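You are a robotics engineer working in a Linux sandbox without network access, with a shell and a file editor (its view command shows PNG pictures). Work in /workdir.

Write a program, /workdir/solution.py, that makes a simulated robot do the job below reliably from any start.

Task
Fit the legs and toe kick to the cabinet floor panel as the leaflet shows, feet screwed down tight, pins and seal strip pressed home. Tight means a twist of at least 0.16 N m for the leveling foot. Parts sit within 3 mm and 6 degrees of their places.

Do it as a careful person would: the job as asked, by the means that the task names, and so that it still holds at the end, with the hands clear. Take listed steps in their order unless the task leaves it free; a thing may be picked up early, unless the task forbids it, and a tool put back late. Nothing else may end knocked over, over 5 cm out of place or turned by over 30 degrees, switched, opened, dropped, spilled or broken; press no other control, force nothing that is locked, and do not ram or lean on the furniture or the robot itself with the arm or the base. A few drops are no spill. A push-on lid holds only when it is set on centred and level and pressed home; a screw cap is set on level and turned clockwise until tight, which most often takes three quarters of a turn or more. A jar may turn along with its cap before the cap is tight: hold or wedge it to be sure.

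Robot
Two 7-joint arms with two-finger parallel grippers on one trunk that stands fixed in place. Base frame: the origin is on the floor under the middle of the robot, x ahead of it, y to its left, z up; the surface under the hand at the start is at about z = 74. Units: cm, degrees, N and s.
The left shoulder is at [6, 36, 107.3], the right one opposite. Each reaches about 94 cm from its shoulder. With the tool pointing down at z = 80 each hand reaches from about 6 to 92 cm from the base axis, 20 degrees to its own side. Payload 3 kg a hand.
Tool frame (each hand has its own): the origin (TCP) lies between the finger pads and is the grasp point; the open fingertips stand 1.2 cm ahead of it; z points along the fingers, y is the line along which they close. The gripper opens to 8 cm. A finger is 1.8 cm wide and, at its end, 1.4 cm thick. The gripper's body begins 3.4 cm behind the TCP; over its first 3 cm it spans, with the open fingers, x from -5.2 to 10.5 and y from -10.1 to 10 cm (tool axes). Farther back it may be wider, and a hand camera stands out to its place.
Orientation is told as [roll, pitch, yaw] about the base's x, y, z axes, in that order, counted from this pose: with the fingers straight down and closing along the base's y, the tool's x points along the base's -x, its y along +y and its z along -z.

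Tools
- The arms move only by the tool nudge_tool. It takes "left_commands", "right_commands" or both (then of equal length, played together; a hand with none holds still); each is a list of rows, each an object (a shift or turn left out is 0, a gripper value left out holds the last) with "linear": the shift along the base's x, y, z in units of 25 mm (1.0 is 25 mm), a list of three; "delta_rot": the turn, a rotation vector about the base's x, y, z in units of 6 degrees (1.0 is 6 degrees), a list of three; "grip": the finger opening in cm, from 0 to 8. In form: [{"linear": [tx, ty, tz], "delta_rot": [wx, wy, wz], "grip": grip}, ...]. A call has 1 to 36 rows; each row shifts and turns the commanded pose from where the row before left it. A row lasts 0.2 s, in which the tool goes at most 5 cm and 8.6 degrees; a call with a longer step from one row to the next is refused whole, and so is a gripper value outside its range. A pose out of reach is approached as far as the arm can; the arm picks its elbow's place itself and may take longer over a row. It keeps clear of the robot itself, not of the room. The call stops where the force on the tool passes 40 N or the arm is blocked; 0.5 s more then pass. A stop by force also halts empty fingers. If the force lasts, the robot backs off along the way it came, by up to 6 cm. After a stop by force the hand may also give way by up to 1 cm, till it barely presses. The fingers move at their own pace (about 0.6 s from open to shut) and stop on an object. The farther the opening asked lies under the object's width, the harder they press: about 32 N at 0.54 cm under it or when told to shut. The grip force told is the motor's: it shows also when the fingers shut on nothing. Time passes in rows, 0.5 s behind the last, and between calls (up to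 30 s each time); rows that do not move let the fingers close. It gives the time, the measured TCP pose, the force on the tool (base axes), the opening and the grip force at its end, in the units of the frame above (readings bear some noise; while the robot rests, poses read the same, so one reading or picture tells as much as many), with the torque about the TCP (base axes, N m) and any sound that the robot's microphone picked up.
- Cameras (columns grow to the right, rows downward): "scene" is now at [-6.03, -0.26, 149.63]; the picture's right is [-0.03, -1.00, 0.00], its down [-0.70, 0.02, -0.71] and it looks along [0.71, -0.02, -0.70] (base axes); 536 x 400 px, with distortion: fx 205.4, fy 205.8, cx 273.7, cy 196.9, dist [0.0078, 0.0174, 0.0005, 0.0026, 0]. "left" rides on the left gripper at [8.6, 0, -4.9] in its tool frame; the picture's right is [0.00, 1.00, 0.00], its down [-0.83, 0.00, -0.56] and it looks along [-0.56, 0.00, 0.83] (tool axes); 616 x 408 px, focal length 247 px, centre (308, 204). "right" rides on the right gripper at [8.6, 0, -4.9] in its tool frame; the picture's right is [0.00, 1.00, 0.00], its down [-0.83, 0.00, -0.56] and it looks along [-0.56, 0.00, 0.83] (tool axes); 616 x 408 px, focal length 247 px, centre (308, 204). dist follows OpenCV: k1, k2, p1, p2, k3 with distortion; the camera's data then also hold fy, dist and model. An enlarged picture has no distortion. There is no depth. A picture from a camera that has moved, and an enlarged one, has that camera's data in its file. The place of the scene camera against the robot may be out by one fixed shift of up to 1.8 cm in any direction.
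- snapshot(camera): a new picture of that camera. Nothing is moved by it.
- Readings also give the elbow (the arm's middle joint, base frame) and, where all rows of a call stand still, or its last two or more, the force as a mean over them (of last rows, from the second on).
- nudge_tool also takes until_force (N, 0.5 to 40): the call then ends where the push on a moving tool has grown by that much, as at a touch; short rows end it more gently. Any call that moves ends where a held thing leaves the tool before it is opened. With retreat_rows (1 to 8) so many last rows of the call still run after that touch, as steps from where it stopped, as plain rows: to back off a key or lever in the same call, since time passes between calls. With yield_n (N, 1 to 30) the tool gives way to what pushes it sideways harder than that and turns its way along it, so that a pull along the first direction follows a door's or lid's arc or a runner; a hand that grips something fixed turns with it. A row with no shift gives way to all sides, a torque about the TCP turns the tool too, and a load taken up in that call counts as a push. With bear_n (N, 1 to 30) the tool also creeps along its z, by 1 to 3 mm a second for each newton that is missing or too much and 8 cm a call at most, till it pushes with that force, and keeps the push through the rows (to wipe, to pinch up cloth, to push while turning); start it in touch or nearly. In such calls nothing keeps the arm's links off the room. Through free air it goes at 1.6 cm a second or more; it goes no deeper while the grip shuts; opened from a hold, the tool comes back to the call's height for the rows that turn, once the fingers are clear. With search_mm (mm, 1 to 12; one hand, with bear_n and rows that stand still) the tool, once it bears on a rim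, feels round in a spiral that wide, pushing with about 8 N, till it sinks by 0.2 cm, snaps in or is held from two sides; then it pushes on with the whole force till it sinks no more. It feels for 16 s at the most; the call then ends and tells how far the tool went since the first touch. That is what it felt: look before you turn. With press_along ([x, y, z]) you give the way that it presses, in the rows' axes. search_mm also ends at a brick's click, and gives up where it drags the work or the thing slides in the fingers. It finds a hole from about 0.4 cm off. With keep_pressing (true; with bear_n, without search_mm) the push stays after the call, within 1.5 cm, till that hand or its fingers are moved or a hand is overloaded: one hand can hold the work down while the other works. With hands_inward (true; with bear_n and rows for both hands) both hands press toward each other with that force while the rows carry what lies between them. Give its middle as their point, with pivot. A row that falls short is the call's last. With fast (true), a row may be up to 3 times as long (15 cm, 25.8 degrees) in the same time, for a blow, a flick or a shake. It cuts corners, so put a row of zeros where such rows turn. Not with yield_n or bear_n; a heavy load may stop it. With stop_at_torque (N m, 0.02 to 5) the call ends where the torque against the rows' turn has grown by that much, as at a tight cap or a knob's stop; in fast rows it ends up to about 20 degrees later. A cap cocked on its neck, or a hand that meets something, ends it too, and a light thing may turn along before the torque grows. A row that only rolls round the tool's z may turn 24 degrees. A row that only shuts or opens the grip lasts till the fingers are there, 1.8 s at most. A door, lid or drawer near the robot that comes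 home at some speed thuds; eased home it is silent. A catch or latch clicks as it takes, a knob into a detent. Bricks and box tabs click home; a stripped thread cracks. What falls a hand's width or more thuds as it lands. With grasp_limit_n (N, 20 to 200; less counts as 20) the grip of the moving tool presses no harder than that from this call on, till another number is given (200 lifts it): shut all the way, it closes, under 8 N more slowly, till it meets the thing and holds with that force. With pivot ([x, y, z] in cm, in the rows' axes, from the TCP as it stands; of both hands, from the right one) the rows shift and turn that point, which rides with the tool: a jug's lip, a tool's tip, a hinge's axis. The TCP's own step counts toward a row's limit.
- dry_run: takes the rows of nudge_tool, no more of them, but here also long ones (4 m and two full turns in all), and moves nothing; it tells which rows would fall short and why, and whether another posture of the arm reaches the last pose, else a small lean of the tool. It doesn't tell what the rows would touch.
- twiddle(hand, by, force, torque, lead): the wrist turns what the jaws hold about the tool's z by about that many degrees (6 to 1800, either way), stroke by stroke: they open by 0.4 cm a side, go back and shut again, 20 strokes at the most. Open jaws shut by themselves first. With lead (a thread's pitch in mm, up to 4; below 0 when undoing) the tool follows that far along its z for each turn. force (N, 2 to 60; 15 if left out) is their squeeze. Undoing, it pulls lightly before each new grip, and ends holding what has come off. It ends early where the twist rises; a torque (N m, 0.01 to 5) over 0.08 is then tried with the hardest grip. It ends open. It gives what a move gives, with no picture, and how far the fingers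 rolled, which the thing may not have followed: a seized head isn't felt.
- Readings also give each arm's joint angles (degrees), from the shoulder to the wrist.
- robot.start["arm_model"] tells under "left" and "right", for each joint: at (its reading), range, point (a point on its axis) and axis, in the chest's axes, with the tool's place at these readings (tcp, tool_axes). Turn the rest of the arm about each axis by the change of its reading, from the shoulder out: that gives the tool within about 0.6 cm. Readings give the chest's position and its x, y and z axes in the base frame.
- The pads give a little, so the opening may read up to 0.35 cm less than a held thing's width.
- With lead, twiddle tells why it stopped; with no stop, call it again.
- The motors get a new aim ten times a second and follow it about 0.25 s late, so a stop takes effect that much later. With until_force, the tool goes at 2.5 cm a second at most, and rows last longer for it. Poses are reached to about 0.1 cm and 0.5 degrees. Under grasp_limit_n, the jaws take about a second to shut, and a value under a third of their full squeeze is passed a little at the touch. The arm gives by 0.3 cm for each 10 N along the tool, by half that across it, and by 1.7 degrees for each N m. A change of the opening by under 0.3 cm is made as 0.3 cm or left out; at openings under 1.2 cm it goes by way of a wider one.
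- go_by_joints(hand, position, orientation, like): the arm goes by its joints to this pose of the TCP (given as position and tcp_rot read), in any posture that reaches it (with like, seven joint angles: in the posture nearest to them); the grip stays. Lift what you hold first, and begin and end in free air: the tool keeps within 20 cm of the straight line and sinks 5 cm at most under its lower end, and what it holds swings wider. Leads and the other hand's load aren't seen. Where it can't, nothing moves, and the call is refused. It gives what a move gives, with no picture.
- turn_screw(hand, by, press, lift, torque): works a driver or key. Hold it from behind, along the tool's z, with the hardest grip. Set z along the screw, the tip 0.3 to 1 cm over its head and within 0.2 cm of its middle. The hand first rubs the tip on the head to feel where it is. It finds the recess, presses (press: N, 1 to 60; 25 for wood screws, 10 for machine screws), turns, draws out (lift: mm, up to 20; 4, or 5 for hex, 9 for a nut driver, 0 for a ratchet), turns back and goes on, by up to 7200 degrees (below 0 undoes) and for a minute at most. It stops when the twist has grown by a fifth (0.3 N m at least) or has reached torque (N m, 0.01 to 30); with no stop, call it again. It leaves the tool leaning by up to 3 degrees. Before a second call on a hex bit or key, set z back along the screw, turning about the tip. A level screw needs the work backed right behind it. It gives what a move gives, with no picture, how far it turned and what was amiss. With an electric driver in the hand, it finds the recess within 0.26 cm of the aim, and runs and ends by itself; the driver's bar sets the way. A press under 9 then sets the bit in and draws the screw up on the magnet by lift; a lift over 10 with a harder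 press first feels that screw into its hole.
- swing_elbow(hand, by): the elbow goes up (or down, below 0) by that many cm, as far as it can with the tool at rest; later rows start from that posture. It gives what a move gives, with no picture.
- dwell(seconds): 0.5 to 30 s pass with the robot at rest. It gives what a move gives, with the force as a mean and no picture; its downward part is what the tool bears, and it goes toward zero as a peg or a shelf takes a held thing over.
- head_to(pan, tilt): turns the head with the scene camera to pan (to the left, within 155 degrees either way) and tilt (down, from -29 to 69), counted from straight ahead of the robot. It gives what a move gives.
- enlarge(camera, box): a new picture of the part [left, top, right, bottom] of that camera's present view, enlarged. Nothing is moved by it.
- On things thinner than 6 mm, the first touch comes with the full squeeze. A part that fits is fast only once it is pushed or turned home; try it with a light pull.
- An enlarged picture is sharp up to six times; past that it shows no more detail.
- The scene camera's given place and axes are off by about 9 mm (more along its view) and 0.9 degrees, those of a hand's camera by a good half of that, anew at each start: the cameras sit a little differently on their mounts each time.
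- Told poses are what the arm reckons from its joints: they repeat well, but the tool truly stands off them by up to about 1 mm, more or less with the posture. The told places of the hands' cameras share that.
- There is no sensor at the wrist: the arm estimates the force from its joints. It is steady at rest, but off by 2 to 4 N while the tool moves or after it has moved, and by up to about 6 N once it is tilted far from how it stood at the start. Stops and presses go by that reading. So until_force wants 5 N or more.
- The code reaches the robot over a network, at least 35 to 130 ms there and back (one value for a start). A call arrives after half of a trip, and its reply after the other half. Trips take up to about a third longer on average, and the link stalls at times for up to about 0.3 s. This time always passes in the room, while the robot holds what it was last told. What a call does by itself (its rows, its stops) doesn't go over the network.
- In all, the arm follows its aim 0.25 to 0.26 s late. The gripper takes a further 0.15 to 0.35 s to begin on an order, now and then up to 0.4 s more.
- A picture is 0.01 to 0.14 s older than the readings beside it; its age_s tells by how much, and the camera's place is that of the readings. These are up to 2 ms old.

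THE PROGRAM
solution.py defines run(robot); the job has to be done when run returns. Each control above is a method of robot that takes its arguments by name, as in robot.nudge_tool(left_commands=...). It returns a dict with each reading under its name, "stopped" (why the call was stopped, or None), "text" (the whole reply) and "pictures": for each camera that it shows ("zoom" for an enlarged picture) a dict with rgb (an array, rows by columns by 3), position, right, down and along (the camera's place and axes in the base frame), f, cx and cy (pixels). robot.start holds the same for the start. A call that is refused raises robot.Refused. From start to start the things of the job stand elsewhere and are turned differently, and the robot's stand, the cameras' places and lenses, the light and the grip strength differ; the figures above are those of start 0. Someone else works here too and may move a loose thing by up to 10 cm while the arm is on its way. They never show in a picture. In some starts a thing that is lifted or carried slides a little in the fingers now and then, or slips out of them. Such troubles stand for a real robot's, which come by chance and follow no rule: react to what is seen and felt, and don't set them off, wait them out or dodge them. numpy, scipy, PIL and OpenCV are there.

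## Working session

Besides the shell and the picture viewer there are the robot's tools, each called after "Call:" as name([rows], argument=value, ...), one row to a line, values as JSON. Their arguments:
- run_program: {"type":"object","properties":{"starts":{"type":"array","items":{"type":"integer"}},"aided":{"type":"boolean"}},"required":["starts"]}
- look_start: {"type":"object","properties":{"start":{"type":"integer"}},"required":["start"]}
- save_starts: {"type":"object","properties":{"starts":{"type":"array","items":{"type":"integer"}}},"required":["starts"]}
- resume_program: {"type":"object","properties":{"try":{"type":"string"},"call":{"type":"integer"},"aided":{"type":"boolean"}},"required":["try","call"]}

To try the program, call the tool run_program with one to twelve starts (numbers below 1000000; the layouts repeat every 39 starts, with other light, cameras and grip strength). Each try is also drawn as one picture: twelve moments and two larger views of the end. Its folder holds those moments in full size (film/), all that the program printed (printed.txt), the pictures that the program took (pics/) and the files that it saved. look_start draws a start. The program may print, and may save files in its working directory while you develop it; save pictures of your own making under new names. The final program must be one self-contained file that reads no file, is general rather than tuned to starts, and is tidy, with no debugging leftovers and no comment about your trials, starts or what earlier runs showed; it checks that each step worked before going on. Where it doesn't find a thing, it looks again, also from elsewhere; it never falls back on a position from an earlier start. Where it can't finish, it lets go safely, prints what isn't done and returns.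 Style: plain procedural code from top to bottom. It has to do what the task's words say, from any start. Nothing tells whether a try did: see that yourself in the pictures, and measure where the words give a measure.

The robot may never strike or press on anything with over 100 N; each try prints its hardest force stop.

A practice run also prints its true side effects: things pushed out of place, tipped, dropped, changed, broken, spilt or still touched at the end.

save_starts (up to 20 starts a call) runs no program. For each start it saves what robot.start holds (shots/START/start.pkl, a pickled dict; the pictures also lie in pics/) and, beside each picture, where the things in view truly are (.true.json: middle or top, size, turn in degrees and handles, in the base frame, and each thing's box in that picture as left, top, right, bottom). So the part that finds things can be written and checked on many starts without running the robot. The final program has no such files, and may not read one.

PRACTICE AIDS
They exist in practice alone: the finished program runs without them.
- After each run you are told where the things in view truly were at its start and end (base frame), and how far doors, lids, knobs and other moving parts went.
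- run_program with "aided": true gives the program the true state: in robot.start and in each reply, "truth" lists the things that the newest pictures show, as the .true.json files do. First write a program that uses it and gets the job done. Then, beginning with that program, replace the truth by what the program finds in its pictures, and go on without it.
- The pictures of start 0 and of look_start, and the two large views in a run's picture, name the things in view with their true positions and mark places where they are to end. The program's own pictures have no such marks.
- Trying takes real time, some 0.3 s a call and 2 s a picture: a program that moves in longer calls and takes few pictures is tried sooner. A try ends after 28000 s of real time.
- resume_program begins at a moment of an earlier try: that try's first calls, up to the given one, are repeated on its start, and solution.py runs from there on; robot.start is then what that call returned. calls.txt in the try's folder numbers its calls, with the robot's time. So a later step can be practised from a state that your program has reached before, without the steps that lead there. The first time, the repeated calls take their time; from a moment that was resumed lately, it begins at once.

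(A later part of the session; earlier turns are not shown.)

```bash
cd /workdir && ls && wc -l src/*.py && cat dev/build.py
```

```text
dev
pics
runs
shots
solution.py
src
start0
  190 src/a_geo.py
  183 src/b_vis.py
   72 src/c_search.py
  276 src/d_arm.py
   34 src/dev_hooks.py
  137 src/e_find.py
   85 src/f_plan.py
  503 src/g_steps.py
   86 src/h_main.py
   22 src/x_end.py
   33 src/x_test1.py
   84 src/x_test2.py
   40 src/x_test3.py
 1745 total
import sys, re, os, base64
# usage: build.py main_file [final] [resume=runs/xxx/cp_name.pkl]
order = ['a_geo', 'b_vis', 'c_search', 'd_arm', 'e_find', 'f_plan', 'g_steps']
text = ''.join(open('/workdir/src/%s.py' % n).read() for n in order)
final = 'final' in sys.argv
if not final: text += open('/workdir/src/dev_hooks.py').read()
for n in sys.argv[1:]:
    if n.startswith('resume='):
        import pickle
        data = open('/workdir/' + n[7:], 'rb').read(); print('resume at call', pickle.loads(data)[1])
        text += '\nRESUME = %r\n' % base64.b64encode(data).decode()
    elif n != 'final': text += open('/workdir/src/%s.py' % n).read()
if final: text = ''.join(l for l in text.splitlines(True) if not l.rstrip().endswith('#DEV'))
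open('/workdir/solution.py', 'w').write(text)
compile(text, 'solution.py', 'exec'); print(len(text.splitlines()), 'lines')
```

```bash
cd /workdir && cat src/g_steps.py
```

```text
# ---------------------------------------------------------------- where the parts belong

LONG = ('board', 'seal')

# For each kind: the hand that fits it, how far above its place it first meets its mate, and the heights above
# its place at which the fingers may let it go.
FITTING = dict(socket=('left', 1.1, [0]), pin=('left', 1.8, [0.45, 0.95]), leg=('left', 1.7, [0]),
               clip=('right', 5.5, [0.8, 1.3, 2.0]), foot=('right', 2.0, [0]), board=('right', 2.05, [0]),
               seal=('right', 0.9, [0]))


def panel():
    return things('panel')[0]


def move_panel(pose):
    """Takes note that the panel, with all that is on it, now lies at this pose."""
    change = pose @ inv(panel()['pose'])
    for thing in [panel(), *things(state='fitted')]:
        thing['pose'] = change @ thing['pose']


def on_panel(kind, corner=None):
    return next(iter(things(kind, state='fitted', corner=corner)), None)


def place_of(kind, corner=None):
    base = panel()['pose']
    if kind == 'seal':
        return level_pose(on_panel('board')['pose']) @ shift(z=7.4)
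    if kind == 'board':
        return base @ shift(11.53)
    x, y = BIG_HOLES[corner]
    if kind == 'clip':
        return base @ shift(x, y, 2.2)
    offsets = dict(socket=shift(), pin=shift(TAB, 0, 0.5), leg=shift(z=0.5), foot=shift(z=7.7))
    return base @ shift(x, y) @ turn(z=-90 * np.sign(y)) @ offsets[kind]


def spin_of(part):
    """How far a fitted socket or clip has to be turned about its axis to point the right way."""
    return wrap(heading(place_of(part['kind'], part['corner'])[:3, 0]) - heading(part['pose'][:3, 0]))


# ---------------------------------------------------------------- keeping track of the parts

def refit(thing, views, doubt, least=0.3):
    """Fits a known thing to views anew; tells whether it was seen there."""
    pose, score = fit(thing['kind'], thing['pose'], views, doubt, blockers_for(thing))
    log('refit', thing['kind'], 'by', (pose[:3, 3] - thing['pose'][:3, 3]), rotation_of(pose @ inv(thing['pose'])).round(1), 'score', score)  #DEV
    if score > least:
        thing['pose'] = pose
    return score > least


def refit_work(views):
    """Fits the panel and all that is on it as one body; tells whether it was seen."""
    group = [(t['kind'], t['pose'], blockers_for(t)) for t in [panel(), *things(state='fitted')]]
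    pivot = panel()['pose'][:3, 3]
    fits = [fit_group(group, pivot, views, [0.2, 0.2, 0.07, 0, 0, 0.7])]
    if fits[0][1] < 0.45:
        fits.append(fit_group(group, pivot, views, [0.7, 0.7, 0.07, 0, 0, 2.0]))
    motion, score = max(fits, key=lambda f: f[1])
    log('refit work by', apply(motion, pivot) - pivot, rotation_of(motion).round(1), 'score', score, len(fits))  #DEV
    if score > 0.33:
        move_panel(level_pose(motion @ panel()['pose']))
    return score > 0.33


def find_work(hand):
    """Looks for the panel afresh."""
    for yaw in (0, -50, 40):
        views = views_of(hand, np.array([68, 0, TABLE + 2]), [(0, yaw, 0)], 34)
        pose, score = search_panel(views[0])
        if score > 0.35:
            move_panel(shift(z=TABLE + 1.8 - pose[2, 3]) @ level_pose(pose))
            if refit_work(views):
                return
    raise RuntimeError('the panel was not found again')


def refit_held(hand, views):
    """Measures how the held part sits in the fingers. It slides most readily downward, and turns between the pads."""
    part, pose = STATE['held'][hand], tool(hand)
    sideways = unit(np.cross(pose[:3, 1], UP))
    axes = np.c_[sideways, pose[:3, 1], np.cross(sideways, pose[:3, 1])]
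    doubt = [0.2, 0.15, 0.2, 0.5, 1.0, 0.7] if part['kind'] in LONG else [0.04, 0.03, 0.15, 0.3, 0.6, 2.0]
    group = [(part['kind'], part['pose'], blockers_for(part))]
    fits = [fit_group(group, pose[:3, 3], views, doubt, axes)]
    if fits[0][1] < 0.45:
        motion, score = fit_group(group, pose[:3, 3], views, 4 * np.array(doubt), axes)
        fits.append((motion, score - 0.05))
    motion, score = max(fits, key=lambda f: f[1])
    log('held', part['kind'], 'by', apply(inv(pose) @ motion, pose[:3, 3]), rotation_of(inv(pose) @ motion @ pose).round(1), 'score', score, len(fits))  #DEV
    if score > 0.25:
        part['pose'] = motion @ part['pose']
        part['grip'] = inv(pose) @ part['pose']


def seen_in_place(part, views):
    """Whether a fitted part is seen fully down in its place. Notes how a socket or clip has spun there."""
    kind, place, blockers = part['kind'], part['pose'], blockers_for(part)
    doubt = [0.15, 0.15, 0.2, 0.5, 0.5, 0.5] if kind in LONG else [0.04, 0.04, 0.2, 0.2, 0.2, 2.5]
    spins = kind in ('socket', 'clip')

    def best(yaws):
        return max((fit(kind, place @ turn(z=yaw), views, doubt, blockers, (0, 0, 0)) for yaw in yaws), key=lambda f: f[1])

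    pose, score = best((0, -7, 7) if spins else (0,))
    if spins and score < 0.48:
        other, other_score = best(range(15, 350, 10))
        pose, score = (other, other_score) if other_score > max(score + 0.06, 0.4) else (pose, score)
    error = inv(place_of(kind, part['corner'])) @ pose
    log('in place', kind, part['corner'], desc(error), 'score', score, truth_of(part))  #DEV
    if score < 0.3 or abs(error[2, 3]) > 0.3 or norm(error[:2, 3]) > 0.3 or lean_of(error) > 4:
        return False
    if spins or kind in LONG:
        part['pose'] = place @ turn(z=heading((inv(place) @ pose)[:3, 0])) if spins else level_pose(pose)
    return True


def supports(region):
    """The heights of the surfaces on which a part can lie, each with its share of a region (x0, x1, y0, y1)."""
    found = [(TABLE, region)]
    for thing in things('panel') + things('socket tray') + things('foot tray'):
        corners = apply(thing['pose'], MODELS[thing['kind']]['corners'])
        low, high = np.maximum(corners.min(0)[:2], region[::2]), np.minimum(corners.max(0)[:2], region[1::2])
        if (high - low > 1).all():
            found.append((corners[:, 2].max(), (low[0], high[0], low[1], high[1])))
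    return found


def search_round(part, views, centre, reach):
    """The best pose and score for a lost part near a point, among all the ways in which it can have come to lie."""
    kind, last = part['kind'], part['pose']
    region = (centre[0] - reach, centre[0] + reach, centre[1] - reach, centre[1] + reach)
    step = np.clip(70 / MODELS[kind]['radius'], 3, 20)
    lying = [turn(z=yaw) @ pose for pose in (resting(kind, down) for down in DOWNS[kind])
             for yaw in yaws_of(kind, pose, step)]
    trials = [shift(z=-drop) @ last for drop in np.arange(0, middle_of(part)[2] - TABLE, 0.5)]
    trials += guesses(kind, views, region, [shift(*-middle_of(part)[:2]) @ pose for pose in trials], 12)
    for level, share in supports(region):
        trials += guesses(kind, views, share, [shift(z=level) @ pose for pose in lying], 30)
    blockers, lean = blockers_for(part), min(16 / MODELS[kind]['radius'], 6)

    def best(poses, scale, count):
        fits = [fit(kind, pose, views, scale * np.array([0.3, 0.3, 0.2, lean, lean, lean]), blockers) for pose in poses]
        return sorted((f for f in fits if not overlaps(kind, f[0], others(part))), key=lambda f: -f[1])[:count]

    fits = best([pose for pose in trials if not overlaps(kind, pose, others(part))], 1.0, 6)
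    fits = best([pose for pose, _ in fits], 1.0, 2) + fits[:1]
    spins = range(0, SYMMETRY[kind], 15) if kind not in LONG else []
    fits += best([pose @ turn(z=yaw) for pose, _ in fits[:2] for yaw in spins], 0.5, 1)
    log('search', kind, len(trials), [(desc(p), round(s, 2)) for p, s in fits])  #DEV
    return max(fits, key=lambda f: f[1], default=(None, 0.0))


def find_again(part):
    """Looks for a part that was dropped or moved: first round its last place, then all over the bench."""
    last, best = middle_of(part), (None, 0.0)
    spots = sorted(product((60, 82), (-31, 0, 31)), key=lambda spot: norm(spot - last[:2]))
    for index, spot in enumerate([last[:2], *spots, last[:2]]):
        hand = 'left' if spot[1] + 8 * SIDE[FITTING[part['kind']][0]] > 0 else 'right'
        turns = [(0, 0, 0), (0, -75, 10), (0, 50, 0)] if index < 7 else [(0, -35, 20), (0, -140, 25), (0, 20, -20)]
        views = views_of(hand, np.r_[spot, TABLE + 2], turns, 25 if index % 7 == 0 else 31)
        refit_work(views)
        best = max(best, search_round(part, views, spot, 12 if index % 7 == 0 else 18), key=lambda f: f[1])
        if best[1] > 0.5 - 0.02 * index:
            part.update(pose=best[0], state='loose', strayed=True)
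            log('found again', part['kind'], desc(part['pose']), best[1], truth_of(part))  #DEV
            return
    raise RuntimeError(f"the {part['kind']} was not found again")


# ---------------------------------------------------------------- taking a part and letting it go

def choose(part, goals, hands, pose=None):
    """How to take a part to one of its goals, with the first of the hands that can; None if there is no way."""
    memo, room = {}, room_of(others(part))
    barred, pose = part.setdefault('barred', []), part['pose'] if pose is None else pose
    for hand in hands:
        for _ in range(6):
            move = best_move(hand, ways_to_take(hand, part['kind'], pose, room, memo), pose, goals, room, memo, barred)
            if move is None:
                break
            stops = [shift(z=lift) @ end @ move['grasp'] for end in (pose, move['goal']) for lift in (HOVER, 0)]
            log('choose', part['kind'], hand, 'cost', move['cost'], numbers_of(hand, stops[1]).round(1), numbers_of(hand, stops[3]).round(1), 'open', move['opening'])  #DEV
            if max(stop[2, 2] for stop in stops) < -0.98 or arm_can(hand, stops):
                return move
            barred.append((stops[1], 9.0))
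    return None


def take(part, move):
    """Looks at a part from just above and, if it lies where it was, takes it and lifts it."""
    hand, kind = move['hand'], part['kind']
    withdraw(OTHER[hand])
    travel(hand, shift(z=HOVER) @ part['pose'] @ move['grasp'], move['opening'])
    turning = min(12 / MODELS[kind]['radius'], 3)
    height, leaning = (0.1, turning / 2) if part.get('strayed') else (0.04, turning / 12)
    if not refit(part, [look(hand)], [0.2, 0.2, height, leaning, leaning, turning]):
        part['state'] = 'lost'
        raise RuntimeError(f'the {kind} is not where it was')
    target = part['pose'] @ move['grasp']
    if not step_to(hand, shift(z=1.6) @ target, 1.0, until_force=12):
        step_to(hand, target, 0.5, until_force=10)
    width = set_grip(hand, 0) if error_of(hand, target) < 0.35 else 0
    if not -0.45 < width - move['width'] < 0.25:
        set_grip(hand, move['opening'])
        glide(hand, shift(z=HOVER) @ tool(hand))
        part['state'] = 'lost'
        part['barred'].append((target, 1.0))
        raise RuntimeError(f'the {kind} did not come to lie between the fingers')
    grip = inv(tool(hand)) @ part['pose']
    grip[1, 3] -= (grip @ move['grasp'])[1, 3]
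    part.update(grip=grip, width=width, state='held')
    STATE['held'][hand] = part
    glide(hand, shift(z=2.5) @ tool(hand), 0.8)


def holding_at(hand, pose, height=0.0):
    """The tool's pose with the held part so far above a pose."""
    return shift(z=height) @ pose @ inv(STATE['held'][hand]['grip'])


def height_over(hand, pose):
    return tool(hand)[2, 3] - holding_at(hand, pose)[2, 3]


def let_go(hand, **features):
    part = STATE['held'].pop(hand)
    part.update({'pose': tool(hand) @ part['grip'], **features})
    if read(hand, 'opening') < part['width'] + 0.6:
        set_grip(hand, part['width'] + 0.9)
    glide(hand, shift(z=HOVER) @ tool(hand), 1.5)


def free_spots(part):
    """The places on the panel and the bench that have the most room round them."""
    rated = []
    for x, y in product(range(58, 80, 3), range(-42, 43, 3)):
        over_panel = abs(apply(inv(panel()['pose']), [x, y, 0])[:2]).max() < 10
        point = np.array([x, y, TABLE + 1.8 * over_panel])
        gaps = [(planes @ [*point + 0.5 * UP, 1]).max()
                for _, _, solids in solids_of(others(part, *[panel()] * over_panel)) for planes in solids]
        rated.append((min(*gaps, 9) - norm(point[:2] - [65, 0]) / 40, point))
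    spots = []
    for _, point in sorted(rated, key=lambda r: -r[0]):
        if len(spots) < 4 and all(norm(point - spot) > 7 for spot in spots):
            spots.append(point)
    return spots


def places_to_rest(part, downs):
    return [(0.3 * k, shift(*spot) @ turn(z=yaw) @ resting(part['kind'], down))
            for k, spot in enumerate(free_spots(part)) for down in downs for yaw in range(0, 360, 30)]


def set_down(hand, goal):
    travel(hand, holding_at(hand, goal, 2.5))
    step_to(hand, holding_at(hand, goal, -0.4), 0.3, until_force=7)
    let_go(hand, state='lost')


def put_aside(hand):
    """Sets the held part down where there is room."""
    part, memo, room = STATE['held'][hand], {}, room_of(others())
    glide(hand, shift(z=2) @ tool(hand), 1.0, until_force=15)
    places = places_to_rest(part, [-(tool(hand) @ part['grip'])[2, :3]])
    _, goal = min(places, key=lambda p: p[0] + hindrance(hand, holding_at(hand, p[1]), part['width'] + 0.8, room, memo)
                  + abs(numbers_of(hand, holding_at(hand, p[1]))[3] - here(hand)[3]) / 200)
    set_down(hand, goal)


def turn_over(part, goals, hands):
    """Lays a part that cannot go straight to a goal so that it can, or so that it is nearer to upright."""
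    kind = part['kind']
    downs = [down for down in DOWNS[kind] if -down[2] > part['pose'][2, 2] + 0.3 and down in STEADY[kind]]
    places = places_to_rest(part, [*downs, -part['pose'][2, :3]])
    places = [(cost + 1.5 * (1 - pose[2, 2]), pose) for cost, pose in places]
    first = None
    for _ in range(12):
        move = choose(part, places, hands)
        first = first or move
        if move is None or choose(part, goals, hands, move['goal']):
            break
        places = [(cost, pose) for cost, pose in places if norm(pose - move['goal']) > 0.8]
    else:
        move = None
    move = move or first
    if move is None:
        raise RuntimeError(f'the {kind} lies where no hand can take it')
    take(part, move)
    set_down(move['hand'], move['goal'])


# ---------------------------------------------------------------- setting a part in its place

def views_along(hand):
    """Views of the toe kick from one end and from aslant, by the hand that is free."""
    point, views = apply(place_of('board'), [-0.8, 5 * SIDE[hand], 6]), []
    for yaw, pitch in ((-35, -15), (-90, -22)):
        travel(hand, viewpoint(hand, point, yaw * SIDE[hand], pitch, 28), 8)
        views.append(look(hand))
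    return views


def line_up(hand, corner, yaw):
    """Holds the part just over its place, measures both, and gives the pose that it is to go to."""
    kind = STATE['held'][hand]['kind']

    def goal():
        swing = -spin_of(on_panel('socket', corner)) if kind == 'pin' else 0
        return place_of(kind, corner) @ shift(-TAB) @ turn(z=swing) @ shift(TAB) @ turn(z=yaw)

    aside = shift(0.7 * (kind == 'board'))
    travel(hand, holding_at(hand, goal() @ aside, FITTING[kind][1] + (0.9 if kind in LONG else 1.8)))
    views = views_along(OTHER[hand]) if kind in LONG else [look(hand)]
    refit_held(hand, views)
    if not refit_work(views):
        find_work(OTHER[hand] if kind in LONG else hand)
        return None
    if kind in ('pin', 'seal'):
        seen_in_place(on_panel('socket', corner) if kind == 'pin' else on_panel('board'), views)
    return goal()


def lower(hand, goal, entry, stop):
    """Lowers the held part into its mate until it is stop above its goal, feeling for the way in if it catches."""
    for height, pace, force in ((entry + 0.7, 1.0, 12), (entry + 0.25, 0.4, 10), (stop - 0.15, 0.25, 9)):
        if height < height_over(hand, goal):
            step_to(hand, holding_at(hand, goal, height), pace, until_force=force)
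    log('lowered', tool(hand)[:3, 3] - holding_at(hand, goal)[:3, 3], rotation_of(tool(hand) @ inv(holding_at(hand, goal))).round(1))  #DEV
    if height_over(hand, goal) > max(stop + 0.2, entry - 0.7):
        play(hand, [{}] * 5, bear_n=10, search_mm=4, press_along=[0, 0, -1])
        log('searched', tool(hand)[:3, 3] - holding_at(hand, goal)[:3, 3])  #DEV
    return height_over(hand, goal) < stop + 0.3


def lower_pin(hand, goal, corner, stop):
    """Sets the pin's tip in the socket's tab, swings the tab over the panel's hole with it, and lowers it."""
    socket = on_panel('socket', corner)
    axis, spin = shift(*socket['pose'][:3, 3]), spin_of(socket)
    log('spin', spin)  #DEV
    if abs(spin) < 1.2:
        return lower(hand, goal, 1.8, stop)
    if not lower(hand, goal, 1.8, 1.52):
        return False
    swings = [axis @ turn(z=angle) @ inv(axis) for angle in np.linspace(0, spin, int(abs(spin) / 4) + 2)[1:]]
    play(hand, rows_for(tool(hand), [swing @ tool(hand) for swing in swings]), until_force=12)
    socket['pose'] = swings[-1] @ socket['pose']
    return lower(hand, swings[-1] @ goal, 1.3, stop)


def lower_board(hand, goal):
    """Brings the board's face up to the tongues and slides it down them, so that its brackets go over them."""
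    for aside, height in ((0.6, 2.6), (-0.15, 2.5), (-0.15, 1.2), (0, -0.15)):
        step_to(hand, holding_at(hand, goal @ shift(aside), height), 0.25, until_force=8)
        log('board', aside, height, tool(hand)[:3, 3] - holding_at(hand, goal)[:3, 3], rotation_of(tool(hand) @ inv(holding_at(hand, goal))).round(1))  #DEV
        if height_over(hand, goal) > max(height, 0) + 0.35:
            return False
    return True


def lower_seal(hand, goal):
    for height, pace in ((1.4, 0.4), (1.1, 0.3), (-0.4, 0.15)):
        step_to(hand, holding_at(hand, goal, height), pace, until_force=14)
        log('seal', height, tool(hand)[:3, 3] - holding_at(hand, goal)[:3, 3], rotation_of(tool(hand) @ inv(holding_at(hand, goal))).round(1))  #DEV
    return height_over(hand, goal) < 1.0


def screw_down(hand):
    """Turns the foot until it is tight, and tells whether it got so."""
    for _ in range(4):
        stopped = call('twiddle', hand=hand, by=1800, force=20, torque=0.25, lead=4)['stopped']
        if stopped:
            return 'torque' in stopped
    return False


def insert(hand, corner, yaw, stop):
    """Lines the held part up and puts it into its mate; tells whether it went in."""
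    kind = STATE['held'][hand]['kind']
    goal, entry = line_up(hand, corner, yaw), FITTING[kind][1]
    if goal is None:
        return False
    if kind == 'pin':
        return lower_pin(hand, goal, corner, stop)
    if kind in LONG:
        return (lower_board if kind == 'board' else lower_seal)(hand, goal)
    return lower(hand, goal, entry, 1.55 if kind == 'foot' else stop)


def set_in(part, corner):
    """Takes a part to its place and leaves it there."""
    kind = part['kind']
    first, _, stops = FITTING[kind]
    hands = [first, OTHER[first]]
    ways = [(0.6 * k, stop, yaw) for k, stop in enumerate(stops) for yaw in range(0, 360, SYMMETRY[kind] or 15)]
    goals = [(cost, place_of(kind, corner) @ shift(z=stop) @ turn(z=yaw)) for cost, stop, yaw in ways]
    move = choose(part, goals, hands)
    if move is None:
        turn_over(part, goals, hands)
        return
    take(part, move)
    hand, (_, stop, yaw) = move['hand'], ways[move['index']]
    if not any(insert(hand, corner, yaw, stop) for _ in range(3)):
        raise RuntimeError(f'the {kind} did not go into its place')
    tight = kind == 'foot' and screw_down(hand)
    let_go(hand, state='fitted', corner=corner, hand=hand, done=False, tight=tight,
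           pose=place_of(kind, corner) @ turn(z=yaw))


def easiest(hand, poses, opening, *left_out):
    """Of some tool poses, the one that the hand comes down to most easily."""
    memo, room = {}, room_of(others(*left_out))
    return min(poses, key=lambda pose: hindrance(hand, shift(z=0.4) @ pose, opening, room, memo)
               + abs(numbers_of(hand, pose)[3] - here(hand)[3]) / 300)


def press(hand, pose, force):
    """Presses down with the shut fingers to a tool pose; tells how far above it they come to rest."""
    travel(hand, shift(z=2.5) @ pose, 0)
    step_to(hand, shift(z=1.0) @ pose, 0.5, until_force=10)
    step_to(hand, shift(z=-0.3 - 0.03 * force) @ pose, 0.15, until_force=force)
    height = tool(hand)[2, 3] - pose[2, 3]
    log('pressed', force, height)  #DEV
    glide(hand, shift(z=2.5) @ pose)
    return height


def press_home(part, spots):
    """Presses on spots of a part's top, harder if need be; tells whether it is fully down at all of them."""
    hand, place = part['hand'], place_of(part['kind'], part['corner'])
    poses = [easiest(hand, [posture(apply(place, spot) + 1.2 * UP, heading(place[:3, 0]) + yaw)
                            for yaw in (0, 180, 20, -20, 160, 200, 90, -90)], 0) for spot in spots]
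    set_grip(hand, 0)
    return any(max(abs(press(hand, pose, force)) for pose in poses) < 0.35 for force in (24, 38))


def square_clip(clip):
    """Turns a clip on its leg by shutting the fingers on its tongue where the tongue ought to be."""
    hand, place = clip['hand'], place_of('clip', clip['corner'])
    point = apply(place, [3.5, 0, 4.0])
    pose = easiest(hand, [posture(point, heading(place[:3, 0]) + yaw) for yaw in (0, 180)], 7.5)
    withdraw(OTHER[hand])
    travel(hand, shift(z=HOVER) @ pose, 7.5)
    step_to(hand, pose, 0.6, until_force=10)
    set_grip(hand, 2.05)
    set_grip(hand, 4)
    glide(hand, shift(z=HOVER) @ pose, 1.5)
    clip['pose'] = place


def inspect(part):
    """Looks whether a fitted part sits in its place: from where the hand is, and if in doubt from two more sides."""
    hand = part['hand']
    for turns in ([], [(0, 10, 0), (0, -70, 10)]):
        if part['kind'] in LONG and not turns:
            glide(hand, shift(z=6) @ tool(hand))
            views = views_along(OTHER[hand])
        else:
            views = views_of(hand, middle_of(part), turns, 22) if turns else [look(hand)]
        if refit_work(views) and seen_in_place(part, views):
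            return
    part['state'] = 'lost'
    raise RuntimeError(f"the {part['kind']} does not sit in its place")


def finish(part):
    """Presses home what has to be pressed, and makes sure that the part is as it should be."""
    kind = part['kind']
    fast = {'pin': lambda: press_home(part, [(0, 0, 1.2)]), 'foot': lambda: part['tight'],
            'seal': lambda: press_home(part, [(0, y, 1.2) for y in (0, 11, -11)])}.get(kind, lambda: True)()
    inspect(part)
    if not fast:
        raise RuntimeError(f'the {kind} is not fast')
    part['done'] = True


def pull_panel():
    """Draws the panel near by its two near sockets, so that either hand reaches all of its holes."""
    for corner, hand in enumerate(HANDS):
        def hold(height):
            return posture(apply(place_of('socket', corner), [0, 0, 2 + height]), -90 * SIDE[hand])

        travel(hand, hold(HOVER), 5.8)
        if not refit_work([look(hand)]) or step_to(hand, hold(0), 1.0, until_force=12):
            raise RuntimeError('the panel could not be taken by its sockets')
    call('nudge_tool', left_commands=[dict(grip=0)], right_commands=[dict(grip=0)])
    start = panel()['pose']
    goal, yaw = shift(62.6, 0, start[2, 3]), heading(start[:3, 0])
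    motions = [shift(*(start + s * (goal - start))[:3, 3]) @ turn(z=yaw * (1 - s)) @ inv(start)
               for s in np.linspace(0, 1, 25)[1:]]
    call('nudge_tool', **{f'{hand}_commands': rows_for(tool(hand), [m @ tool(hand) for m in motions]) for hand in HANDS})
    move_panel(goal)
    call('nudge_tool', left_commands=[dict(grip=5.6)], right_commands=[dict(grip=5.6)])
    call('nudge_tool', **{f'{hand}_commands': [dict(linear=[0, 0, 0.7])] * 4 for hand in HANDS})
    withdraw('right')
    if not refit_work([look('left')]):
        find_work('left')
```

```bash
cd /workdir && cat src/h_main.py src/x_end.py src/dev_hooks.py
```

```text
# ---------------------------------------------------------------- the job

STEPS = [*product(['socket', 'pin'], range(4)), *product(['leg'], (3, 2, 1, 0)), ('clip', 2), ('clip', 3),
         *product(['foot'], (2, 3, 0, 1)), ('board', None), ('seal', None)]
CORNERS = {0: 'near left ', 1: 'near right ', 2: 'far left ', 3: 'far right ', None: ''}


def get_ready():
    """Calibrates both hand cameras and finds all the parts."""
    views = []
    for hand in HANDS[::-1]:
        withdraw(OTHER[hand])
        calibrate(hand)
        views += views_of(hand, np.array([88, 8 * SIDE[hand], TABLE + 6]), [(0, 0, -15)]) + survey(hand)[2:3]
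    note_fixtures(views)


def steps_left():
    return [(kind, corner) for kind, corner in STEPS if not things(kind, state='fitted', corner=corner, done=True)]


def check_clips():
    for clip in things('clip', state='fitted'):
        for _ in range(3):
            views = views_of(clip['hand'], apply(clip['pose'], [3, 0, 2]), [(0, -80, 10)], 20)
            if not (refit_work(views) and seen_in_place(clip, views)):
                inspect(clip)
            if abs(spin_of(clip)) < 3.5:
                break
            square_clip(clip)


def do_step(kind, corner):
    for part in things(state='lost'):
        find_again(part)
    if on_panel(kind, corner) is None:
        if (kind, corner) not in STEPS[:2] and panel()['pose'][0, 3] > 63.6 and not things('leg', state='fitted'):
            pull_panel()
        if kind == 'board':
            check_clips()
        set_in(min(things(kind, state='loose'),
                   key=lambda t: t['pose'][0, 3] + 0.3 * abs(t['pose'][1, 3]) - 100 * t.get('strayed', 0)), corner)
    if on_panel(kind, corner):
        finish(on_panel(kind, corner))


def free_hands():
    """Sets down what the hands hold and lifts them clear."""
    for hand in HANDS:
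        try:
            if hand in STATE['held']:
                put_aside(hand)
        except (RuntimeError, STATE['robot'].Refused) as trouble:
            print(trouble)
        if hand in STATE['held']:
            let_go(hand, state='lost')
        if tool(hand)[2, 3] < 92:
            glide(hand, shift(z=92 - tool(hand)[2, 3]) @ tool(hand))


def run(robot):
    STATE.update(robot=robot, reading=robot.start, things=[], held={})
    t0 = time.time()  #DEV
    if not resume(robot):  #DEV
        for hand in HANDS:
            STATE['bias'][hand] = (camera_of(robot.start['pictures'][hand]) @ inv(MOUNT))[:3, 3] - read(hand, 'position')
            STATE['offset'][hand], STATE['mount'][hand] = np.zeros(3), np.eye(4)
        get_ready()
    tries = dict.fromkeys(STEPS, 0)
    while steps_left() and tries[steps_left()[0]] < 7:
        step = steps_left()[0]
        checkpoint('%s%s_%d' % (*step, tries[step]))  #DEV
        tries[step] += 1
        try:
            do_step(*step)
        except (RuntimeError, robot.Refused) as trouble:
            print(trouble)
            log('TROUBLE', trouble)  #DEV
            free_hands()
    if 'dev_end' in globals(): dev_end()  #DEV
    for hand in HANDS:
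        withdraw(hand)
    log('real', time.time() - t0, 'left', steps_left())  #DEV
    print('Not done: ' + ', '.join(CORNERS[corner] + kind for kind, corner in steps_left()) if steps_left() else 'Done.')
def dev_end():
    def zoom(hand, pts):
        look(hand, np.array(pts))
    try:
        rest = things('rest')[0]
        views_of('right', rest['pose'][:3, 3], [(0, 0, 0), (0, -80, 10)], 20)
        withdraw('right')
        if on_panel('board'):
            b = on_panel('board')['pose']
            for pt, yaw, pitch, d in (((0, 15, 7), -90, -40, 16), ((-1, 11.2, 5), -90, 15, 16), ((-1, 11.2, 5), -70, -25, 18)):
                p = apply(b, pt)
                travel('left', viewpoint('left', p, yaw, pitch, d), 8); zoom('left', [p])
            withdraw('left')
        f = on_panel('foot', 0)
        pose = posture(apply(f['pose'], [0, 0, 1.45]), 60)
        travel('right', shift(z=HOVER) @ pose, 6.2); step_to('right', pose, 0.8, until_force=10)
        for tq in (0.18, 0.35, 0.5, 0.7):
            r = call('twiddle', hand='right', by=120, force=20, torque=tq, lead=4)
            log('torque test', tq, r.get('heard'), r.get('right_torque'), truth_of(f), truth_of(panel()))
        glide('right', shift(z=8) @ tool('right'))
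    except Exception as e:
        log('dev_end', repr(e))


DEV = dict(log=open('log.txt', 'w'), views=0, calls=0, truth={}, save=True)  #DEV
np.set_printoptions(precision=3, suppress=True, linewidth=220)  #DEV
def log(*a):  #DEV
    t = STATE['reading']['time'] if STATE['reading'] else 0  #DEV
    print('[%d %.0f]' % (DEV['calls'], t), *[round(x, 3) if isinstance(x, float) else x for x in a], file=DEV['log'], flush=True)  #DEV
def desc(T): return '%s yaw %.1f lean %.1f' % (T[:3, 3].round(2), heading(T[:3, 0]), lean_of(T))  #DEV
def dev_call(name, arguments, reply):  #DEV
    DEV['calls'] += 1  #DEV
    if 'truth' in reply: DEV['truth'] = reply['truth']  #DEV
    if name in ('nudge_tool', 'twiddle', 'dwell'):  #DEV
        hand = arguments.get('hand') or ('left' if 'left_commands' in arguments else 'right')  #DEV
        extra = {k: str(v).split('; the commanded')[0].replace('the force on the tool changed by as much as was asked', 'FORCE') for k, v in reply.items() if not k.startswith(('left_', 'right_', 'chest', 'head', 'stopped in', 'left joints', 'right joints')) and k not in ('text', 'time', 'pictures', 'truth') and v}  #DEV
        opts = {k: v for k, v in arguments.items() if not k.endswith('commands')}  #DEV
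        log('    .', hand[0], len(arguments.get(hand + '_commands', [])), opts or '', tool(hand)[:3, 3].round(2), read(hand, 'tcp_rot'), 'F', read(hand, 'contact_force'), 'g', read(hand, 'opening'), read(hand, 'finger_force'), extra or '')  #DEV
def dev_view(hand, picture, view):  #DEV
    DEV['views'] += 1; view['id'] = DEV['views']  #DEV
    log('    view', view['id'], hand, picture['f'])  #DEV
    if DEV['save']: pickle.dump(dict(picture=dict(picture, rgb=cv2.imencode('.png', picture['rgb'])[1]), camera=view['camera'], cast=STATE['cast'][hand], fingers=view['fingers'], tool=view['tool'], told=view['told'], truth=DEV['truth'], things=[dict(kind=t['kind'], pose=t['pose'], state=t['state']) for t in things()]), open('v%03d.pkl' % view['id'], 'wb'))  #DEV
def checkpoint(name):  #DEV
    log('CHECKPOINT', name, 'call', DEV['calls'])  #DEV
    pickle.dump(({k: v for k, v in STATE.items() if k not in ('robot', 'reading')}, DEV['calls']), open('cp_%s.pkl' % name, 'wb'))  #DEV
def truth_of(part):  #DEV
    c = middle_of(part); T = DEV['truth']  #DEV
    t = min(T, key=lambda t: norm(np.array(t['centre']) - c)) if T else None  #DEV
    return t and (t['name'], t['centre'], t['yaw'], t['tilt'], t['foot_top_z'])  #DEV
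def resume(robot):  #DEV
    if 'RESUME' not in globals(): return False  #DEV
    import base64  #DEV
    state, DEV['calls'] = pickle.loads(base64.b64decode(RESUME)); DEV['views'] = 200  #DEV
    STATE.update(state); STATE.update(robot=robot, reading=robot.start)  #DEV
    if 'left_position' not in robot.start: call('dwell', seconds=0.5)  #DEV
    return True  #DEV
```

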